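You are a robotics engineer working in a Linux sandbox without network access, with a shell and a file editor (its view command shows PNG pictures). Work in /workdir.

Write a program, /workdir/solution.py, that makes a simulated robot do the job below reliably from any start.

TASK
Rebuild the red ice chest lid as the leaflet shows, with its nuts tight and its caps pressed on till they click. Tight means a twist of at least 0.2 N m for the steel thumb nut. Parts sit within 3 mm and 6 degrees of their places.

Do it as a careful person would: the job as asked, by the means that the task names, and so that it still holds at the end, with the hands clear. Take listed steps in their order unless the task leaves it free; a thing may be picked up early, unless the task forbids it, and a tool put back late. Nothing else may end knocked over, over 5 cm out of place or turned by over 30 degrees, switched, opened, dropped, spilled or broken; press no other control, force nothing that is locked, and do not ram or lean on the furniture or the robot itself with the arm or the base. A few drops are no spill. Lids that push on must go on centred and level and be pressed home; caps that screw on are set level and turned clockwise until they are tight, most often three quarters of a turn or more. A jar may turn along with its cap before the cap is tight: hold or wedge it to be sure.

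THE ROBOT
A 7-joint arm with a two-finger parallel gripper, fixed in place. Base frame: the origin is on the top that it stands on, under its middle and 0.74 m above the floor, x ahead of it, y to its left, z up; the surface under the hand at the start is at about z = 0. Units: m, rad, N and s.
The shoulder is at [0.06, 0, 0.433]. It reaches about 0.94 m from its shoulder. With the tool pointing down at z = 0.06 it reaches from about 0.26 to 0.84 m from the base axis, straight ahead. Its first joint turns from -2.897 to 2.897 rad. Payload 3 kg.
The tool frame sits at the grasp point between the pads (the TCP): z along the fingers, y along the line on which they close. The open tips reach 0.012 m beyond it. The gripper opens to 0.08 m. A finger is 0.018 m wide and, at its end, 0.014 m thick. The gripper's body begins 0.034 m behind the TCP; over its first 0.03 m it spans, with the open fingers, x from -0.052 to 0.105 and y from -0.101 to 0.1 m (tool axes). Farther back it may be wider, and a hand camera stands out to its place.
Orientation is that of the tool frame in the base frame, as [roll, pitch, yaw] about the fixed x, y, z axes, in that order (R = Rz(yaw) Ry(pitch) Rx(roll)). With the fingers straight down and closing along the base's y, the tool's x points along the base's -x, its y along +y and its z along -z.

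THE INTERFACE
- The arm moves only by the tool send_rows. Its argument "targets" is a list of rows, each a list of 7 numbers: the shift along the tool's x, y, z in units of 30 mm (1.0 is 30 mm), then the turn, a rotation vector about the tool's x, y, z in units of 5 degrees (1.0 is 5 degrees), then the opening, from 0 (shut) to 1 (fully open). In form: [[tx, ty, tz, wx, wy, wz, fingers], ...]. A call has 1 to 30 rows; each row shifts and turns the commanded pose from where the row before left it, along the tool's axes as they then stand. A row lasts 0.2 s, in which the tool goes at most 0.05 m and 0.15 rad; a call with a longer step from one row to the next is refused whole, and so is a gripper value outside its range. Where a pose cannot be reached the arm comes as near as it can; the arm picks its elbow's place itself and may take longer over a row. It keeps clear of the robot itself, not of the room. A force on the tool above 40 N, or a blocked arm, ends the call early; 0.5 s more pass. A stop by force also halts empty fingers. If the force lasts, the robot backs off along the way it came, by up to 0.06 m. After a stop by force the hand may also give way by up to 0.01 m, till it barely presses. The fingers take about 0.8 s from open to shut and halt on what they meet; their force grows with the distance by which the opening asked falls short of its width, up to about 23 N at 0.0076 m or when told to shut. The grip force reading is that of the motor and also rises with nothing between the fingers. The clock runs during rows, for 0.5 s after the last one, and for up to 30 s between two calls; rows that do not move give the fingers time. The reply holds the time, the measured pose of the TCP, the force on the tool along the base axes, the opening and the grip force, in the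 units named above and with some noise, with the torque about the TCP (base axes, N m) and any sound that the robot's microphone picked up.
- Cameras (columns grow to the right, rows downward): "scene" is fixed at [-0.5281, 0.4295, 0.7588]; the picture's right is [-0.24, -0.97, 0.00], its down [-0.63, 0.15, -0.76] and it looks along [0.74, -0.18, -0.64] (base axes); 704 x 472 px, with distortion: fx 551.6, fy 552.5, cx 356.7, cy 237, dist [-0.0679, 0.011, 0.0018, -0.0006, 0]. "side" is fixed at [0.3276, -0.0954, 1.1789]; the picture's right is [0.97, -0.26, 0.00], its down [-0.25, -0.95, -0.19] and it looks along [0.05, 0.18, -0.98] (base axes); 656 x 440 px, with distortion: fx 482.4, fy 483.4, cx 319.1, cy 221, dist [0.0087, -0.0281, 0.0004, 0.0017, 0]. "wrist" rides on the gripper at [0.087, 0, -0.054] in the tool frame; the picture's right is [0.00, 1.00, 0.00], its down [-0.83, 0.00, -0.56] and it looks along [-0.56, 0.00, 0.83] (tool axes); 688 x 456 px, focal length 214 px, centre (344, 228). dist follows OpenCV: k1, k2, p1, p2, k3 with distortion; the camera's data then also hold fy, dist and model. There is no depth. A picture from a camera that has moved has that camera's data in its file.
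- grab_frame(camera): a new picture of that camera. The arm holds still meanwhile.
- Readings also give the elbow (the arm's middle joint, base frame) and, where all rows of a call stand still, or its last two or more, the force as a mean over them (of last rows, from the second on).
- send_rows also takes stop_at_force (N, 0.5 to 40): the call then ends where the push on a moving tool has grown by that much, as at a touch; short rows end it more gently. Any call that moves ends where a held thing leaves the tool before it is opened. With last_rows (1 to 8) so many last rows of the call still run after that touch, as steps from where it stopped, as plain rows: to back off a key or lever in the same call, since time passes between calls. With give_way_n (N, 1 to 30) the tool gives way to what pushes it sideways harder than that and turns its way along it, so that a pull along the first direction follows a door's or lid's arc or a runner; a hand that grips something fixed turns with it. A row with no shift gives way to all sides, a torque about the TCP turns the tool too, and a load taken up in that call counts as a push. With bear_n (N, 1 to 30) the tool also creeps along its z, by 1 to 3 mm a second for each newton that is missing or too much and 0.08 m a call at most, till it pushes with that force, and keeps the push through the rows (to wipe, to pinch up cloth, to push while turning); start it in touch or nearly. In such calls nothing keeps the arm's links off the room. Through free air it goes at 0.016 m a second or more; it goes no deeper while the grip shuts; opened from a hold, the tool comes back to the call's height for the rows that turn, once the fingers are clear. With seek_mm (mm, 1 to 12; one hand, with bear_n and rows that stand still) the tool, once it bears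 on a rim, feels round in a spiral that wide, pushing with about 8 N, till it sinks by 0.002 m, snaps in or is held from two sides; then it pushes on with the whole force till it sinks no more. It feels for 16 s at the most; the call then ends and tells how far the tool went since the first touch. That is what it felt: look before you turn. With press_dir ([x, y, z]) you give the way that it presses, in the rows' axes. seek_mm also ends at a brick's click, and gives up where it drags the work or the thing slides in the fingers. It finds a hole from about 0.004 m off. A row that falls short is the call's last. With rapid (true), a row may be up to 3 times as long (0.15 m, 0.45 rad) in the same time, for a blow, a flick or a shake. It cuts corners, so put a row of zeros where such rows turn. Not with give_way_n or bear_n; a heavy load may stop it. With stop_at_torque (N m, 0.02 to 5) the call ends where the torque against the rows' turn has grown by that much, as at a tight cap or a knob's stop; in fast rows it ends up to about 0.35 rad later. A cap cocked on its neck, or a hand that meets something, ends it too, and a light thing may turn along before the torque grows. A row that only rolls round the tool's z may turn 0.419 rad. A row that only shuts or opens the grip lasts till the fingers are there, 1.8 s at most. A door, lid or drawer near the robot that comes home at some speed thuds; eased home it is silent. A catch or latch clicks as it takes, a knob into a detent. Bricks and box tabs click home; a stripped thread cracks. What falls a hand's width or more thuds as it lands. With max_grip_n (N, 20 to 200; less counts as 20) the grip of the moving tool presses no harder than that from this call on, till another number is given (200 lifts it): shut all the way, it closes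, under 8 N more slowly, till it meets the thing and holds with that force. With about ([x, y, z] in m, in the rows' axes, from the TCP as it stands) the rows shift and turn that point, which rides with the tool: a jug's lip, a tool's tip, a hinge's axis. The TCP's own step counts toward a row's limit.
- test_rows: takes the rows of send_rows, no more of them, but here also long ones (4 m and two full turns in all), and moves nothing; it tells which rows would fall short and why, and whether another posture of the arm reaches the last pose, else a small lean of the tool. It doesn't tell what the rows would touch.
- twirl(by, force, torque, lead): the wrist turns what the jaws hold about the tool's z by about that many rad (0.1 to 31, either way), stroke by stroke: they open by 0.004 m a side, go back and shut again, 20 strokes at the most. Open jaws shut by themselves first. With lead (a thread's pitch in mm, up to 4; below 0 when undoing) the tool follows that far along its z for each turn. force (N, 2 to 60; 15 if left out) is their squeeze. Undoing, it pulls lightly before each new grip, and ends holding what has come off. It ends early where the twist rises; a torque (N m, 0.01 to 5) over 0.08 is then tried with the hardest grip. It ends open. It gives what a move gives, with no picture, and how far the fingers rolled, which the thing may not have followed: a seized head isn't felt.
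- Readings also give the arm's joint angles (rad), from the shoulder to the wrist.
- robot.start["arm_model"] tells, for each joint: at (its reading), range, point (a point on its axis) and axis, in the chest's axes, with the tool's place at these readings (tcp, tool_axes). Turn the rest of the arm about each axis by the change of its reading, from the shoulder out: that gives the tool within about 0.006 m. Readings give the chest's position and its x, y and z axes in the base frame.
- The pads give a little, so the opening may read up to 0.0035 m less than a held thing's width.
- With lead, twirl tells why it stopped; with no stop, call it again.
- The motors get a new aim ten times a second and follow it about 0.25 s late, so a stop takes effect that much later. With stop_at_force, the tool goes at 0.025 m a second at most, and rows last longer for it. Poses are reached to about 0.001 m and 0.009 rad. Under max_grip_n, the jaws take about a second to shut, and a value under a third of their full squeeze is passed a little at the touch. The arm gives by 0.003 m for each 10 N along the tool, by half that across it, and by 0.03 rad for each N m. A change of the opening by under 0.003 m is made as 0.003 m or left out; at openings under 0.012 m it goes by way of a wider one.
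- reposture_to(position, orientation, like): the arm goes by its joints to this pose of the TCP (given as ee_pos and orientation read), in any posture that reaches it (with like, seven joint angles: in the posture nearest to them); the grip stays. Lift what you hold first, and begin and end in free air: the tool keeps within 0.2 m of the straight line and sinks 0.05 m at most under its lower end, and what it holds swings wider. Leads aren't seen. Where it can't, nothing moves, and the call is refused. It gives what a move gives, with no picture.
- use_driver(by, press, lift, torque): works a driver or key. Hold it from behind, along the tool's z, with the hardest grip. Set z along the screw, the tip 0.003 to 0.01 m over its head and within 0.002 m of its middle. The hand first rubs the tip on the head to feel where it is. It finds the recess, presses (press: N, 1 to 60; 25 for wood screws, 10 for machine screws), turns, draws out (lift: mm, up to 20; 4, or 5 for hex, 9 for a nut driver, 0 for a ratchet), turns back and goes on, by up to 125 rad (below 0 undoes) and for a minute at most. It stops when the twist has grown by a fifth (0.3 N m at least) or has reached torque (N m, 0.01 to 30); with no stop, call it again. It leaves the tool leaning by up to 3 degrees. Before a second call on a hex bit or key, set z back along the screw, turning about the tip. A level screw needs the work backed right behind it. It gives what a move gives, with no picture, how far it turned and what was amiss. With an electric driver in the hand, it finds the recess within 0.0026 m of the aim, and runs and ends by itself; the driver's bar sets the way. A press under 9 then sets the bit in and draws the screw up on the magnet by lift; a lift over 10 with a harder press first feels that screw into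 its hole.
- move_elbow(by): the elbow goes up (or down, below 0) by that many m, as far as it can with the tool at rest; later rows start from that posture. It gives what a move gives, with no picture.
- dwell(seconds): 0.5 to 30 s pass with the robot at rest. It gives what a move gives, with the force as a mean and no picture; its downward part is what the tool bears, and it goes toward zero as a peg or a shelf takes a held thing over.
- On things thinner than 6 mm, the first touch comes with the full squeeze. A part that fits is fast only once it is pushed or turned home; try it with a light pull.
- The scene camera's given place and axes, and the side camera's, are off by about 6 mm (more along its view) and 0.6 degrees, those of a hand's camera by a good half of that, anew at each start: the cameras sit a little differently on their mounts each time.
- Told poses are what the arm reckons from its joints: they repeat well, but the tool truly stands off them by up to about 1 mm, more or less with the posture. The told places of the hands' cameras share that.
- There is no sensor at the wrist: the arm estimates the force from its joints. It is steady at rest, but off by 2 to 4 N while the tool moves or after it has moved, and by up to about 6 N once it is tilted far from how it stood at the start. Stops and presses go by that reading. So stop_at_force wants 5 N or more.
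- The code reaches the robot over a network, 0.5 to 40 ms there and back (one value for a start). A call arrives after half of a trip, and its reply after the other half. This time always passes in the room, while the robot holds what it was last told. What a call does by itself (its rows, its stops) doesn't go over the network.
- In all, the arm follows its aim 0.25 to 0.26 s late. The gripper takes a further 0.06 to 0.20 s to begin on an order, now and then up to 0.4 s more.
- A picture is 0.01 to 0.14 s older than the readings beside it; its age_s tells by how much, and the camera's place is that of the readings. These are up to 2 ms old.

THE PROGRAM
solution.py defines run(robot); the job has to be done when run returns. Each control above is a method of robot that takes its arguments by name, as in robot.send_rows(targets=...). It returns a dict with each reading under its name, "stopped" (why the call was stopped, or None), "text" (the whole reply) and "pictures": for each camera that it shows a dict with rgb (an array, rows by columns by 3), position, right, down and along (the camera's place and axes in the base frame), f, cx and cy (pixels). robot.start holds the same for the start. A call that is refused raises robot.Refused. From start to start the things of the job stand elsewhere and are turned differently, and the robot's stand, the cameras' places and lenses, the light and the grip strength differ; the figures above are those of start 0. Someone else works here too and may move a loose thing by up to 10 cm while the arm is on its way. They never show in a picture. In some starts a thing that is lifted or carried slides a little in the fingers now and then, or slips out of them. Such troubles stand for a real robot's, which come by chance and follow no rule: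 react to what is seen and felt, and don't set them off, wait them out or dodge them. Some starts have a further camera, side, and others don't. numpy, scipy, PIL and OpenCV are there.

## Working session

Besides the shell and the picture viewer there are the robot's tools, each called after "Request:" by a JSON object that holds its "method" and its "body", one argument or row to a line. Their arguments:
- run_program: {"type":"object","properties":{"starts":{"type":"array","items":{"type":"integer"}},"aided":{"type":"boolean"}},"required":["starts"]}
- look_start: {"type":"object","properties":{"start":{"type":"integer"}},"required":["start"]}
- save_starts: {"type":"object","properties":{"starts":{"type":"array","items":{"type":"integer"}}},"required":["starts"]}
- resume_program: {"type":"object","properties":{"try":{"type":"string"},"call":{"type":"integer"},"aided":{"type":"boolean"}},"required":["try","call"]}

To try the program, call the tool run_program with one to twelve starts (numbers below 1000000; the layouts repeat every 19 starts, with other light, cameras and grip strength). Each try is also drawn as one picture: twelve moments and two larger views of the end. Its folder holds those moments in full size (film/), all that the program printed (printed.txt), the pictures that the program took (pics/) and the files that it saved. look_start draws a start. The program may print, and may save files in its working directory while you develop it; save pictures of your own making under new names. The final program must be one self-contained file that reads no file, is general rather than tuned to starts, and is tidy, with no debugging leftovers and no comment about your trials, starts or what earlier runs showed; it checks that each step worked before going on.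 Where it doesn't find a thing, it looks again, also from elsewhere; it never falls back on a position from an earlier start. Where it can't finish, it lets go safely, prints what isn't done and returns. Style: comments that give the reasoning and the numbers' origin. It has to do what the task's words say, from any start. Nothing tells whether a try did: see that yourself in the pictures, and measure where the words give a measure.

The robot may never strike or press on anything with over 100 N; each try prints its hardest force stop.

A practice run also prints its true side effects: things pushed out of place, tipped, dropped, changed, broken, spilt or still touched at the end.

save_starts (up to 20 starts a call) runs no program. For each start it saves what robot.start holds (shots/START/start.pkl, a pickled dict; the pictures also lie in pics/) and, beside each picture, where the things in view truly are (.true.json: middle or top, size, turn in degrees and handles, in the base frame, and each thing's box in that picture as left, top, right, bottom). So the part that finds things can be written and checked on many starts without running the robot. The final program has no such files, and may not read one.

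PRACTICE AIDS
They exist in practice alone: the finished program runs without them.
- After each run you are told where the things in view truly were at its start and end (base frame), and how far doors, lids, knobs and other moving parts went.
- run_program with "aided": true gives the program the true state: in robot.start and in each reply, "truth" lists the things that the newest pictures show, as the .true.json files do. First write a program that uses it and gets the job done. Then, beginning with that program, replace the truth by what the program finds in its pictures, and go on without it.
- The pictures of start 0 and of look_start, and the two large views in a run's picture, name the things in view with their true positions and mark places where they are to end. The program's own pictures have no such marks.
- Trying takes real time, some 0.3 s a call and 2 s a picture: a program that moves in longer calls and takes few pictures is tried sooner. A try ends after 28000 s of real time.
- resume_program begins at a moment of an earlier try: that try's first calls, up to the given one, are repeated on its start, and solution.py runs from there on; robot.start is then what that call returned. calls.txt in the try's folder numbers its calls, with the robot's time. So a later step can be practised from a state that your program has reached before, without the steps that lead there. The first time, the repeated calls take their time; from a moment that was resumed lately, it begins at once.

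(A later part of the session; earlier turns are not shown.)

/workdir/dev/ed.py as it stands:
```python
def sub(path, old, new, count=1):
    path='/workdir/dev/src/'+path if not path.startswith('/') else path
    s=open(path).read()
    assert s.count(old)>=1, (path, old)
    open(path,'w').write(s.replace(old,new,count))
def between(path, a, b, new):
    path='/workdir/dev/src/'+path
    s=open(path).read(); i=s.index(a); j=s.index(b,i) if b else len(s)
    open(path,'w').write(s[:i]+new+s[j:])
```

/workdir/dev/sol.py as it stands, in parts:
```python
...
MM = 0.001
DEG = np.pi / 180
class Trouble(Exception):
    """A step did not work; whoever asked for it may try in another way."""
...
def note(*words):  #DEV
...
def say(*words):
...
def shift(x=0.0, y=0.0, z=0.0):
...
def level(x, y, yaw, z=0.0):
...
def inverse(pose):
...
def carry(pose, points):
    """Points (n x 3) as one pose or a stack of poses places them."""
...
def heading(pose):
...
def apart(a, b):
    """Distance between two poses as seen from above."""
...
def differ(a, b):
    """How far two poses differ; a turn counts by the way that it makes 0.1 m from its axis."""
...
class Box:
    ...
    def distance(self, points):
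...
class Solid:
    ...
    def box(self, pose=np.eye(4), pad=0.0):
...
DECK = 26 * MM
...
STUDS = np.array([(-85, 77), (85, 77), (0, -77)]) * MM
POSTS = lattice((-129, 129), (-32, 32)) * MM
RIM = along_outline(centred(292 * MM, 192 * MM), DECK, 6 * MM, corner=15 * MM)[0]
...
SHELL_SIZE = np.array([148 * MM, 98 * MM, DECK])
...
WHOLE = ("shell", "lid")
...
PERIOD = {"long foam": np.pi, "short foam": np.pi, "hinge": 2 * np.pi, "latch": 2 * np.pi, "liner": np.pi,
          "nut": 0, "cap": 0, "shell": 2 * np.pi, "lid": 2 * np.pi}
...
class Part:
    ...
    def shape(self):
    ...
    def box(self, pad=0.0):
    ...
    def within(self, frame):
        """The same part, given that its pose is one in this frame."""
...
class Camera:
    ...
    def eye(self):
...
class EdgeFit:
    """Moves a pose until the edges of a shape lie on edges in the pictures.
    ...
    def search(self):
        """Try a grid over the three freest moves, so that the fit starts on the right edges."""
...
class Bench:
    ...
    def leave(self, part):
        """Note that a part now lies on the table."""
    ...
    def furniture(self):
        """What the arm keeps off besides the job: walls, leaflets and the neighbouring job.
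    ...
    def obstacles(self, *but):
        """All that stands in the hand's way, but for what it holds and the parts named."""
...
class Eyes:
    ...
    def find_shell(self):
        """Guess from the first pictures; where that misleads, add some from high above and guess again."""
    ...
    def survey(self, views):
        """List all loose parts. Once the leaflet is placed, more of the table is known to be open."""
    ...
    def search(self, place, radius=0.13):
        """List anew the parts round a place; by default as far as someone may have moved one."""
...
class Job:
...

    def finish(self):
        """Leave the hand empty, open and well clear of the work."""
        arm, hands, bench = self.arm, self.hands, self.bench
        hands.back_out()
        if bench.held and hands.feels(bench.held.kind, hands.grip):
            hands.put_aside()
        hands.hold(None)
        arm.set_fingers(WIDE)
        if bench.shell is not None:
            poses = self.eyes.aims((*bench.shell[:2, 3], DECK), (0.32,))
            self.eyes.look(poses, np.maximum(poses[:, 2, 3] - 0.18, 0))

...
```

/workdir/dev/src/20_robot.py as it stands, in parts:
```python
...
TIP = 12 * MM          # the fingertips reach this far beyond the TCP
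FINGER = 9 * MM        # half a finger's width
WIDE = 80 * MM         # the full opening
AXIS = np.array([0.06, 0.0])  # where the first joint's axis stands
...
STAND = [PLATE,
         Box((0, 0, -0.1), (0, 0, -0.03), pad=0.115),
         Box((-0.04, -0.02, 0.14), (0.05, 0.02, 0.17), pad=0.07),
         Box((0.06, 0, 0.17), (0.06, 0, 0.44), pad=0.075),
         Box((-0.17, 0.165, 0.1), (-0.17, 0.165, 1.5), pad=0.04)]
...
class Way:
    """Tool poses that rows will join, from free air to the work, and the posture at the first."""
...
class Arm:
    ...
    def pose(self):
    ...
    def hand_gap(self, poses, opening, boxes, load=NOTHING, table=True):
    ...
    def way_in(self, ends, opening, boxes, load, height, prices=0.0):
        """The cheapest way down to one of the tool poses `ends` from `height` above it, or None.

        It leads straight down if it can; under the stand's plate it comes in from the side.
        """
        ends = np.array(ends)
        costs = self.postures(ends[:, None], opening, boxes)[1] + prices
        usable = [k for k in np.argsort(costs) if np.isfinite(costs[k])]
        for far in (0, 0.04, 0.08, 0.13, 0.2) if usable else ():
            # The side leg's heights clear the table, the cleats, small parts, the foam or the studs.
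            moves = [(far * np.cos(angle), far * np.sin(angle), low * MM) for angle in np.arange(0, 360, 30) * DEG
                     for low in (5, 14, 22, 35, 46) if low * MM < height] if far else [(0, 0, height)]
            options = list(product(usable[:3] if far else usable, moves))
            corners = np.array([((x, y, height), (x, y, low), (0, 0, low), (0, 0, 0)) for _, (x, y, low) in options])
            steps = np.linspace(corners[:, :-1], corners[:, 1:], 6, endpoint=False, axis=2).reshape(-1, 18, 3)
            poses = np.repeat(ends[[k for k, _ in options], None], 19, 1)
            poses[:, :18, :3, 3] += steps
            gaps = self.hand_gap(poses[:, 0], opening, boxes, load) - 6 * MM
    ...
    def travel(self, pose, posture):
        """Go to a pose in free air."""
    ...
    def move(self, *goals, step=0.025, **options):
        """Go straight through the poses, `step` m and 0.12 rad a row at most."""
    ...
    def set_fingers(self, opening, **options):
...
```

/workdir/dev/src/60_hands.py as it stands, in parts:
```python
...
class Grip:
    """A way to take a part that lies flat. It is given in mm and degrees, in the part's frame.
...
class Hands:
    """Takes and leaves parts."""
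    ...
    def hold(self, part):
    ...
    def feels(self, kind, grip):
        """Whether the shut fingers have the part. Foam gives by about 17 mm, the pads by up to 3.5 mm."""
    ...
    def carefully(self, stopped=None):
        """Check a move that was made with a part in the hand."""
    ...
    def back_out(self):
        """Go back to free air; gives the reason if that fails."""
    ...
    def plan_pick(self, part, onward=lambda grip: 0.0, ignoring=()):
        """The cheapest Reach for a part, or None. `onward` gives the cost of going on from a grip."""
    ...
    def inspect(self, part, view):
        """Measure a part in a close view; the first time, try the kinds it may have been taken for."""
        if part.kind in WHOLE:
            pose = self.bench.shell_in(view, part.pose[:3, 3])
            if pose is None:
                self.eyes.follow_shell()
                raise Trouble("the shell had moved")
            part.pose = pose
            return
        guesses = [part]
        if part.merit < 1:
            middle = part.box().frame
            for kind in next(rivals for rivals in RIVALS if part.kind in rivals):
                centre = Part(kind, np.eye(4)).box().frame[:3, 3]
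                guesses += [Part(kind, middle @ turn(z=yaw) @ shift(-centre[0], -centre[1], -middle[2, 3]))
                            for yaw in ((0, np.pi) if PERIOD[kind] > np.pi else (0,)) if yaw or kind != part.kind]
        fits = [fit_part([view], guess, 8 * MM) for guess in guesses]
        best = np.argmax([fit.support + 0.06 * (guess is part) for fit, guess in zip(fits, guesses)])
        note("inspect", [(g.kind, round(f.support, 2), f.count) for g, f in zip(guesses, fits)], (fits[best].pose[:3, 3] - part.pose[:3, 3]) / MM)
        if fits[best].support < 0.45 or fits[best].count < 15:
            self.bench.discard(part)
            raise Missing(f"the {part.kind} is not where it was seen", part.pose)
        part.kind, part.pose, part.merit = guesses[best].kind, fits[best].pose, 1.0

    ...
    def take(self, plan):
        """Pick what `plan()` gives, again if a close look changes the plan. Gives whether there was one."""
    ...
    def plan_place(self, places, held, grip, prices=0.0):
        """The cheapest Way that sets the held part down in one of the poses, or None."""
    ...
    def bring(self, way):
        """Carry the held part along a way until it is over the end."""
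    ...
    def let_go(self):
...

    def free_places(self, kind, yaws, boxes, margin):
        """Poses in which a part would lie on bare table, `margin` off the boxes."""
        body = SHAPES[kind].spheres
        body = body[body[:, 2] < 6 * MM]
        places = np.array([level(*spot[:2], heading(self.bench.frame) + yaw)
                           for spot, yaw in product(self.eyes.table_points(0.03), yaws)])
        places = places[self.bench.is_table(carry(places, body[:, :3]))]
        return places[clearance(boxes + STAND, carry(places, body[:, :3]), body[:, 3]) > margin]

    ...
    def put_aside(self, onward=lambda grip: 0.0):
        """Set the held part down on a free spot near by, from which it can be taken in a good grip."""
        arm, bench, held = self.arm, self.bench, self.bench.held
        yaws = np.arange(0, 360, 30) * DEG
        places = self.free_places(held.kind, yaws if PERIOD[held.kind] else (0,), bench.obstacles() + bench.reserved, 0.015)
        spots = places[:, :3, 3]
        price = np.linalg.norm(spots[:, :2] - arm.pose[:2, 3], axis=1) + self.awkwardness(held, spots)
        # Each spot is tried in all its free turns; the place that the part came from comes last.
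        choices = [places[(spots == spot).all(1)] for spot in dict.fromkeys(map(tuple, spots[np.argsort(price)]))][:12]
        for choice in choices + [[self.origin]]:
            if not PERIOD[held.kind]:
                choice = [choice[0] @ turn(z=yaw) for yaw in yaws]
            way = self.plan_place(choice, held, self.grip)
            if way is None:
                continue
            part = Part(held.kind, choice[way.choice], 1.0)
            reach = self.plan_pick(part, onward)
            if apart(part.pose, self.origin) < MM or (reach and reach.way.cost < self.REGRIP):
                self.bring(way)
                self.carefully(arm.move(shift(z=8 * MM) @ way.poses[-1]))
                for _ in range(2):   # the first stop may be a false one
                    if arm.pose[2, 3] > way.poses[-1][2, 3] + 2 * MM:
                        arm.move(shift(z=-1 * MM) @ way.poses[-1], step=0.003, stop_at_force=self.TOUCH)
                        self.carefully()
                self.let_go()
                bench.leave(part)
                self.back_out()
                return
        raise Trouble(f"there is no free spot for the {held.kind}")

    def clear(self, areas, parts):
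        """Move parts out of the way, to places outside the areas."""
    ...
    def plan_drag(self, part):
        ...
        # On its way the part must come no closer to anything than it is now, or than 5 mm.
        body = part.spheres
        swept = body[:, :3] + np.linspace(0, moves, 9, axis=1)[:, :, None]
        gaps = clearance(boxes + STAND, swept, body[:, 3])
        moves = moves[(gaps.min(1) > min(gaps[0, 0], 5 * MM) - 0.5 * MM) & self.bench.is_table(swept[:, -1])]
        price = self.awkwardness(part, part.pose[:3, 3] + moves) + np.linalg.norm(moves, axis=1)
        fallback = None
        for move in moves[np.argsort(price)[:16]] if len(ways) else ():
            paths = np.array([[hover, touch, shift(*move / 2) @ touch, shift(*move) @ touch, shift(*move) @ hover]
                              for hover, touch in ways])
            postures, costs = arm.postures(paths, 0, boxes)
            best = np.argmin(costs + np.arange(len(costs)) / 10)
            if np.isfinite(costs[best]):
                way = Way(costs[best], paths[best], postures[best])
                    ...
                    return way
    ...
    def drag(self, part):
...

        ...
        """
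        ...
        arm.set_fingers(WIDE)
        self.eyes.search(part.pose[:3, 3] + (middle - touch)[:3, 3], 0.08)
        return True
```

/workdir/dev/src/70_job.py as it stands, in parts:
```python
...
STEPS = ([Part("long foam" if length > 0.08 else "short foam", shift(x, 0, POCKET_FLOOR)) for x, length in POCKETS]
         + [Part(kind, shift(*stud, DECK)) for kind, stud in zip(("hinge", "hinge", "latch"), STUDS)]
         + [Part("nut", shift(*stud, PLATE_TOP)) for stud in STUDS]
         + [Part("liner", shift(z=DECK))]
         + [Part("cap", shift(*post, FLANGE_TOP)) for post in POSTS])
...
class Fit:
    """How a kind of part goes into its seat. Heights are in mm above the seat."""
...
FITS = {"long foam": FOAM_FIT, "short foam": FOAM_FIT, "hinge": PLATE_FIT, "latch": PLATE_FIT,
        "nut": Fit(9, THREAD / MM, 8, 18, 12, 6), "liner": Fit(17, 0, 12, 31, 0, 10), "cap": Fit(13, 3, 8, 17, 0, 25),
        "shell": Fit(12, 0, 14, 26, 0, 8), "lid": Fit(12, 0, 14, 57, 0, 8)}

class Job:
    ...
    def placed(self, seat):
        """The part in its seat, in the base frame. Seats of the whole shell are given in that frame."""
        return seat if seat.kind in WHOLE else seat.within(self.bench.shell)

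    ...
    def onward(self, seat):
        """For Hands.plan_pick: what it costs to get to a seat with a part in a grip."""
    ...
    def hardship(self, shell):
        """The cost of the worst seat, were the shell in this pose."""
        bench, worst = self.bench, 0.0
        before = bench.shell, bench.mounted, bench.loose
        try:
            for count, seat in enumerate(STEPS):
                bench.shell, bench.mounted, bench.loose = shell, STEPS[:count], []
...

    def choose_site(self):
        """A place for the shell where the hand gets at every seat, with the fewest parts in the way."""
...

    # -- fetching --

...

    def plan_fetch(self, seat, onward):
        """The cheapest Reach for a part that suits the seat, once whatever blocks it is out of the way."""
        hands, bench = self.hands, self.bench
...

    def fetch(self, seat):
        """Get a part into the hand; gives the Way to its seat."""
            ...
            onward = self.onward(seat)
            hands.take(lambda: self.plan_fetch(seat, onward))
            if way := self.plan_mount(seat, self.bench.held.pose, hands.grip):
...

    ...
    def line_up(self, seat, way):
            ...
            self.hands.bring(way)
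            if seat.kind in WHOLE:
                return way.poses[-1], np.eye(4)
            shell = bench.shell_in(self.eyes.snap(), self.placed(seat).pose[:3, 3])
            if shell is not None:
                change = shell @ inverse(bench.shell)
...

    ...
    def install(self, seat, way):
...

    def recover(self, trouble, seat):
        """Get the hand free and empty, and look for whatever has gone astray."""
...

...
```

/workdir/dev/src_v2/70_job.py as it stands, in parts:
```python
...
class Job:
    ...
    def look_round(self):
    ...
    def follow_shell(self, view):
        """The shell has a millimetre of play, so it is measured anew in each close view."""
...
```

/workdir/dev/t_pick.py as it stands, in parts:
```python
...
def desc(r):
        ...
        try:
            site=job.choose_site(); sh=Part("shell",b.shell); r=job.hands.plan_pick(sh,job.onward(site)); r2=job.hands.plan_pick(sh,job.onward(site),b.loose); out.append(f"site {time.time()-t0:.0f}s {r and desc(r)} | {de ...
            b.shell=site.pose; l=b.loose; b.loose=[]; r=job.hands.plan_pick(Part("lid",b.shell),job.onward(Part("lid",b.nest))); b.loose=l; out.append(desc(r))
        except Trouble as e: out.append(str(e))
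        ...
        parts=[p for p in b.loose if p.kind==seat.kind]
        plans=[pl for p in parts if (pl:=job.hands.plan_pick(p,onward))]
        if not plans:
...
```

```bash
cd /workdir/dev; python3 - <<'P'
from ed import *
sub('20_robot.py','''            # The side leg's heights clear the table, the cleats, small parts, the foam or the studs.''','''            # The side leg's heights clear the table, the cleats, small parts, the foam or the studs.''')
sub('60_hands.py','''                self.bring(way)
                self.carefully(arm.move(shift(z=8 * MM) @ way.poses[-1]))
                for _ in range(2):   # the first stop may be a false one
                    if arm.pose[2, 3] > way.poses[-1][2, 3] + 2 * MM:
                        arm.move(shift(z=-1 * MM) @ way.poses[-1], step=0.003, stop_at_force=self.TOUCH)
                        self.carefully()
                self.let_go()
                bench.leave(part)
                self.back_out()
                return
''','''                return self.set_down(way, part)
''')
sub('60_hands.py','''    def free_places(self''','''    def set_down(self, way, part):
        """Carry the held part along a Way and lower it till it touches; it then lies as `part` says."""
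        arm, goal = self.arm, way.poses[-1]
        self.bring(way)
        self.carefully(arm.move(shift(z=min(15 * MM, arm.aim[2, 3] - goal[2, 3])) @ goal))
        for _ in range(2):   # the first stop may be a false one
            if arm.pose[2, 3] > goal[2, 3] + 2 * MM:
                arm.move(shift(z=-1 * MM) @ goal, step=0.003, stop_at_force=self.TOUCH)
                self.carefully()
        self.let_go()
        self.bench.leave(part)
        self.back_out()

    def free_places(self''')
sub('60_hands.py','''            paths = np.array([[hover, touch, shift(*move / 2) @ touch, shift(*move) @ touch, shift(*move) @ hover]
                              for hover, touch in ways])''','''            stroke = move * (2 if "foam" in part.kind else 1)   # foam clings to the table as it does to the tips
            paths = np.array([[hover, touch, shift(*stroke / 2) @ touch, shift(*stroke) @ touch, shift(*stroke) @ hover]
                              for hover, touch in ways])''')
sub('60_hands.py','''        self.eyes.search(part.pose[:3, 3] + (middle - touch)[:3, 3], 0.08)''','''        self.eyes.search(part.pose[:3, 3] + (middle - touch)[:3, 3] / 2, 0.09)''')
sub('70_job.py','''"cap": Fit(13, 3, 8, 17, 0, 25),
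        "shell": Fit(12, 0, 14, 26, 0, 8), "lid": Fit(12, 0, 14, 57, 0, 8)}''','''"cap": Fit(13, 3, 8, 17, 0, 25)}''')
sub('70_job.py','''        """The part in its seat, in the base frame. Seats of the whole shell are given in that frame."""
        return seat if seat.kind in WHOLE else seat.within(self.bench.shell)''','''        """The part in its seat, in the base frame."""
        return seat.within(self.bench.shell)''')
sub('70_job.py','''            if seat.kind in WHOLE:
                return way.poses[-1], np.eye(4)
''','')
sub('70_job.py','''            before = bench.shell
            self.eyes.follow_shell()
            way =''','''            self.eyes.follow_shell()
            way =''')
sub('70_job.py','''        if seat.kind in WHOLE:
            bench.shell = seat.pose
''','')
sub('70_job.py','''        if seat.kind in WHOLE:
            self.eyes.follow_shell()
            return
        bench.mounted''','''        bench.mounted''')
between('70_job.py','    def choose_site(','    # -- fetching --','''    def onward_to(self, kind, places, prices=0.0):
        """For Hands.plan_pick: what it costs to set the whole shell or lid down in one of the places."""
        def cost(grip):
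            way = self.hands.plan_place(places, Part(kind, grip.held), grip, prices)
            return way.cost if way else Hands.REGRIP
        return cost

    def choose_site(self):
        """A place for the shell where the hand gets at every seat, with the fewest parts in the way."""
        bench = self.bench
        places = self.hands.free_places("shell", np.arange(0, 360, 45) * DEG, bench.obstacles(*bench.loose), 0.02)
        work = carry(places, np.c_[np.vstack([STUDS, POSTS]), np.full(7, 0.1)])
        cramped = np.min([box.distance(work) for box in bench.furniture() + STAND], (0, 2))
        stretch = np.abs(np.linalg.norm(work[..., :2] - AXIS, axis=-1) - 0.5).max(1)
        brink = carry(inverse(bench.frame), work)[..., 1].min(1) - bench.bounds[1]
        spots = np.array([part.pose[:3, 3] for part in bench.loose])
        sizes = np.array([part.shape.radius for part in bench.loose])
        blocking = np.array([Part("shell", place).box(0.015).distance(spots) < sizes for place in places])
        price = (blocking @ (1 + 20 * sizes) + 60 * np.maximum(0, 0.125 - cramped) + 60 * np.maximum(0, stretch - 0.18)
                 + 20 * np.maximum(0, 0.1 - brink) + np.linalg.norm(places[:, :2, 3] - bench.nest[:2, 3], axis=1))
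        home = self.onward_to("lid", *self.landings())
        loose, bench.loose = bench.loose, []
        try:
            for place in places[np.argsort(price)[:20]]:
                moves = ((Part("shell", bench.nest), self.onward_to("shell", [place])), (Part("lid", place), home))
                reaches = (self.hands.plan_pick(*move) for move in moves)
                note("site", (inverse(bench.frame) @ place)[:2, 3], heading(inverse(bench.frame) @ place) / DEG)
                if all(reach and reach.way.cost < Hands.REGRIP for reach in reaches) and self.hardship(place) < 4:
                    return place
        finally:
            bench.loose = loose
        raise Trouble("there is no place where the arm can work on the shell")

    def plan_push(self, side):
        """The Way by which the shut fingers push the lid into its nest from a side, or None.

        `side` is a unit vector in the nest's frame. The fingertips pass just over the 12 mm cleat,
        from 45 mm out to 2 mm beyond where the opposite cleat stops the lid.
        """
        bench, paths = self.bench, []
        inward, outward = np.arctan2(-side[1], -side[0]) / DEG, bench.nest[:3, :3] @ side
        for along, (yaw, tilt) in product((0, -20, 20), ((0, 30), (0, 15), (0, 0), (0, 43), (180, 0), (180, -15))):
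            lead = TIP * abs(np.sin(tilt * DEG)) + FINGER * np.cos(tilt * DEG)
            x, y, _ = side * (SHELL_SIZE + lead - 3 * MM) / MM + np.cross(side, (0, 0, along))
            end = bench.nest @ Grip(x, y, 15, inward + yaw, 0, 0, tilt).pose
            paths.append([shift(*outward * 0.045 + (0, 0, Hands.LIFT)) @ end, shift(*outward * 0.045) @ end, end])
        boxes = bench.furniture() + [box for seat in STEPS for box in seat.within(bench.nest @ shift(z=0.016)).boxes()]
        postures, costs = self.arm.postures(paths, 0, boxes)
        costs += 100 * np.maximum(0, 12 * MM - self.arm.hand_gap(np.array(paths)[:, -1], 0, [], table=False))
        best = np.argmin(costs + np.arange(len(costs)) / 20)
        return Way(costs[best], np.array(paths[best]), postures[best]) if np.isfinite(costs[best]) else None

    def landings(self):
        """Places, with prices, in which the lid rests on two cleats and can be pushed off them."""
        xs, ys = ([sign for sign in (-1, 1) if self.plan_push(sign * axis)] for axis in np.eye(3)[:2])
        offsets = np.array([(x * off, y * off, 9) for x, y, off in product(xs, ys, (8, 16, 26))]).reshape(-1, 3) * MM
        return [self.bench.nest @ shift(*offset) for offset in offsets], 10 * np.abs(offsets[:, 0])

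''')
sub('70_job.py','''    def plan_fetch(self, seat, onward):
        """The cheapest Reach for a part that suits the seat, once whatever blocks it is out of the way."""''','''    def plan_fetch(self, kind, onward):
        """The cheapest Reach for a part of a kind, once whatever blocks it is out of the way."""''')
s=open('src/70_job.py').read(); i=s.index('    def plan_fetch('); j=s.index('    def fetch(')
open('src/70_job.py','w').write(s[:i]+s[i:j].replace('seat.kind','kind')+s[j:])
sub('70_job.py','self.plan_fetch(seat, onward)','self.plan_fetch(seat.kind, onward)')
between('70_job.py','    def recover(','    def finish(','''    # -- moving the whole shell --

    def move_whole(self, kind, places, prices=0.0):
        """Carry the shell or the lid to the handiest of the places; gives that place."""
        hands = self.hands
        hands.take(lambda: self.plan_fetch(kind, self.onward_to(kind, places, prices)))
        way = hands.plan_place(places, self.bench.held, hands.grip, prices)
        if way is None:
            raise Trouble(f"the {kind}'s new place is out of reach")
        hands.set_down(way, Part(kind, places[way.choice]))
        return places[way.choice]

    def push_home(self, landing):
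        """Push the lid off the cleats that it rests on; the opposite ones then line it up."""
        arm, bench = self.arm, self.bench
        offset = (inverse(bench.nest) @ landing)[:3, 3]
        arm.set_fingers(0)
        for axis in (1, 0):
            way = self.plan_push(np.sign(offset) * np.eye(3)[axis])
            if way is None:
                raise Trouble("the lid cannot be pushed home")
            arm.travel(way.poses[0], way.posture)
            self.hands.way_out = list(way.poses[-2::-1])
            if arm.move(way.poses[1], stop_at_force=10):
                raise Trouble("the fingers did not get down beside the lid")
            arm.move(way.poses[2], step=0.004, stop_at_force=18)
            self.hands.back_out()
        arm.set_fingers(WIDE)
        views = self.eyes.look_round((*bench.nest[:2, 3], DECK), carry(bench.nest, RIM[::4, 0]), (0.17, 0.17))
        fit = EdgeFit(views, bench.shell_edges, bench.nest, (3 * MM, 3 * MM, 6 * MM, 3 * DEG, 2 * DEG, 1 * DEG), bright=True)
        note("home", round(fit.support, 2), fit.count, fit.change * fit.spread / MM)
        if fit.support < 0.6 or differ(fit.pose, bench.nest) > 5 * MM:   # one side on a cleat makes 10 mm
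            raise Trouble("the lid is not down in its nest")
        bench.shell = bench.nest

    # -- the whole job --

    def recover(self, trouble):
        """Get the hand free and empty, and look for whatever has gone astray."""
        arm, hands, bench = self.arm, self.hands, self.bench
        held, lost = bench.held, trouble.place if isinstance(trouble, Missing) else None
        if held and not hands.feels(held.kind, hands.grip):
            lost = arm.pose @ held.pose
            hands.hold(None)
        hands.back_out()
        if bench.held:
            hands.carefully()
            seats = [seat for seat in STEPS if seat.kind == held.kind and seat not in bench.mounted]
            hands.put_aside(*map(self.onward, seats[:1]))
        elif held and held.kind in WHOLE:
            arm.set_fingers(WIDE)
            bench.shell = level(*lost[:2, 3], heading(lost))
            self.eyes.follow_shell()
        elif lost is not None:
            arm.set_fingers(WIDE)
            self.eyes.search(lost[:3, 3])
        elif isinstance(trouble, Missing):
            arm.set_fingers(WIDE)
            self.eyes.survey([])

    def persist(self, step, tries=10):
        """Do a step, and after any trouble tidy up and try again."""
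        trouble = None
        for _ in range(tries):
            try:
                if trouble:
                    self.recover(trouble)
                return step()
            except Trouble as caught:
                trouble = caught
                say(f"{trouble}; trying again")
        raise trouble

    def mount(self, seat):
        self.persist(lambda: self.install(seat, self.fetch(seat)))

    def endangered(self):
        """The small parts that the hand could hardly get at once the lid has grown."""
        bench = self.bench
        near = [part for part in bench.loose if not PERIOD[part.kind] and apart(part.pose, bench.shell) < 0.25]
        bench.mounted = STEPS
        reaches = [self.hands.plan_pick(part, ignoring=bench.loose) for part in near]
        bench.mounted = []
        return [part for part, reach in zip(near, reaches) if reach is None or reach.way.cost > 3]

    def rebuild(self):
        bench, hands = self.bench, self.hands
        self.eyes.find_shell()
        self.eyes.survey(self.eyes.views)
        bench.reserved.append(Part("lid", bench.nest).box(0.04))
        # Where the robot's stand overhangs the nest, the lid is built beside it and put back.
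        cramped = self.hardship(bench.nest) >= Hands.REGRIP
        if cramped:
            site = self.choose_site()
            area = Part("shell", site).box(0.015)
            bench.reserved.append(area)
            self.persist(lambda: hands.clear([], [
                part for part in bench.loose if area.distance(part.pose[:3, 3]) < part.shape.radius]))
            self.persist(lambda: self.move_whole("shell", [site]))
            self.persist(self.eyes.follow_shell)
        self.persist(lambda: hands.clear([], self.endangered()))
        for seat in STEPS:
            self.mount(seat)
        if cramped:
            landing = self.persist(lambda: self.move_whole("lid", *self.landings()))
            self.persist(lambda: self.push_home(landing), 4)

''')
sub('/workdir/dev/t_pick.py','''site=job.choose_site(); sh=Part("shell",b.shell); r=job.hands.plan_pick(sh,job.onward(site)); r2=job.hands.plan_pick(sh,job.onward(site),b.loose);''','''site=Part("shell",job.choose_site()); area=site.box(0.015); b.loose=[p for p in b.loose if area.distance(p.pose[:3,3])>p.shape.radius]; sh=Part("shell",b.shell); ow=job.onward_to("shell",[site.pose]); r=job.hands.plan_pick(sh,ow); r2=job.hands.plan_pick(sh,ow,b.loose);''')
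sub('/workdir/dev/t_pick.py','''r=job.hands.plan_pick(Part("lid",b.shell),job.onward(Part("lid",b.nest))); b.loose=l; out.append(desc(r))''','''L=job.landings(); r=job.hands.plan_pick(Part("lid",b.shell),job.onward_to("lid",*L)); w=job.hands.plan_place(L[0],Part("lid",r.grip.held),r.grip,L[1]); b.loose=l; out.append(desc(r)+f" landing {((inverse(b.nest)@L[0][w.choice])[:3,3]*1e3).round()} of {len(L[0])} way {(carry(inverse(b.nest),w.poses[:,:3,3])*1e3).round().tolist()} gaps {(job.arm.hand_gap(w.poses,r.grip.width+6*MM,[],table=False)*1e3).round()}")''')
sub('/workdir/dev/t_pick.py','''        plans=[pl''','''        if not parts: b.mounted.append(seat); continue
        plans=[pl''')
P
bash build.sh; (python3 t_pick.py 3 6 > /tmp/a.txt 2>&1 &  python3 t_pick.py 5 7 > /tmp/b.txt 2>&1; wait); cat /tmp/a.txt /tmp/b.txt
```

```text
Traceback (most recent call last):
  File "/workdir/dev/t_pick.py", line 23, in <module>
    site=job.choose_site(); sh=Part("shell",b.shell); r=job.hands.plan_pick(sh,job.onward(site)); r2=job.hands.plan_pick(sh,job.onward(site),b.loose); out.append(f"site {time.time()-t0:.0f}s {r and desc(r)} | {desc(r2)} lift {carry(inverse(b.shell),r2.lift.poses[:,:3,3]).round(3).tolist()}")
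                                                        ~~~~~~~~~~~~~~~~~~~^^^^^^^^^^^^^^^^^^^^^
  File "/workdir/dev/sol.py", line 1628, in plan_pick
    there, further = reach.way.cost, onward(reach.grip)
                                     ~~~~~~^^^^^^^^^^^^
  File "/workdir/dev/sol.py", line 1930, in cost
    key = tuple((grip.held if PERIOD[seat.kind] else grip.held[:, 2:]).round(3).ravel())
                                     ^^^^^^^^^
AttributeError: 'numpy.ndarray' object has no attribute 'kind'
Traceback (most recent call last):
  File "/workdir/dev/t_pick.py", line 23, in <module>
    site=job.choose_site(); sh=Part("shell",b.shell); r=job.hands.plan_pick(sh,job.onward(site)); r2=job.hands.plan_pick(sh,job.onward(site),b.loose); out.append(f"site {time.time()-t0:.0f}s {r and desc(r)} | {desc(r2)} lift {carry(inverse(b.shell),r2.lift.poses[:,:3,3]).round(3).tolist()}")
                                                        ~~~~~~~~~~~~~~~~~~~^^^^^^^^^^^^^^^^^^^^^
  File "/workdir/dev/sol.py", line 1628, in plan_pick
    there, further = reach.way.cost, onward(reach.grip)
                                     ~~~~~~^^^^^^^^^^^^
  File "/workdir/dev/sol.py", line 1930, in cost
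    key = tuple((grip.held if PERIOD[seat.kind] else grip.held[:, 2:]).round(3).ravel())
                                     ^^^^^^^^^
AttributeError: 'numpy.ndarray' object has no attribute 'kind'Traceback (most recent call last):
  File "<stdin>", line 118, in <module>
  File "/workdir/dev/ed.py", line 8, in between
    s=open(path).read(); i=s.index(a); j=s.index(b,i) if b else len(s)
                                         ~~~~~~~^^^^^
ValueError: substring not found
```

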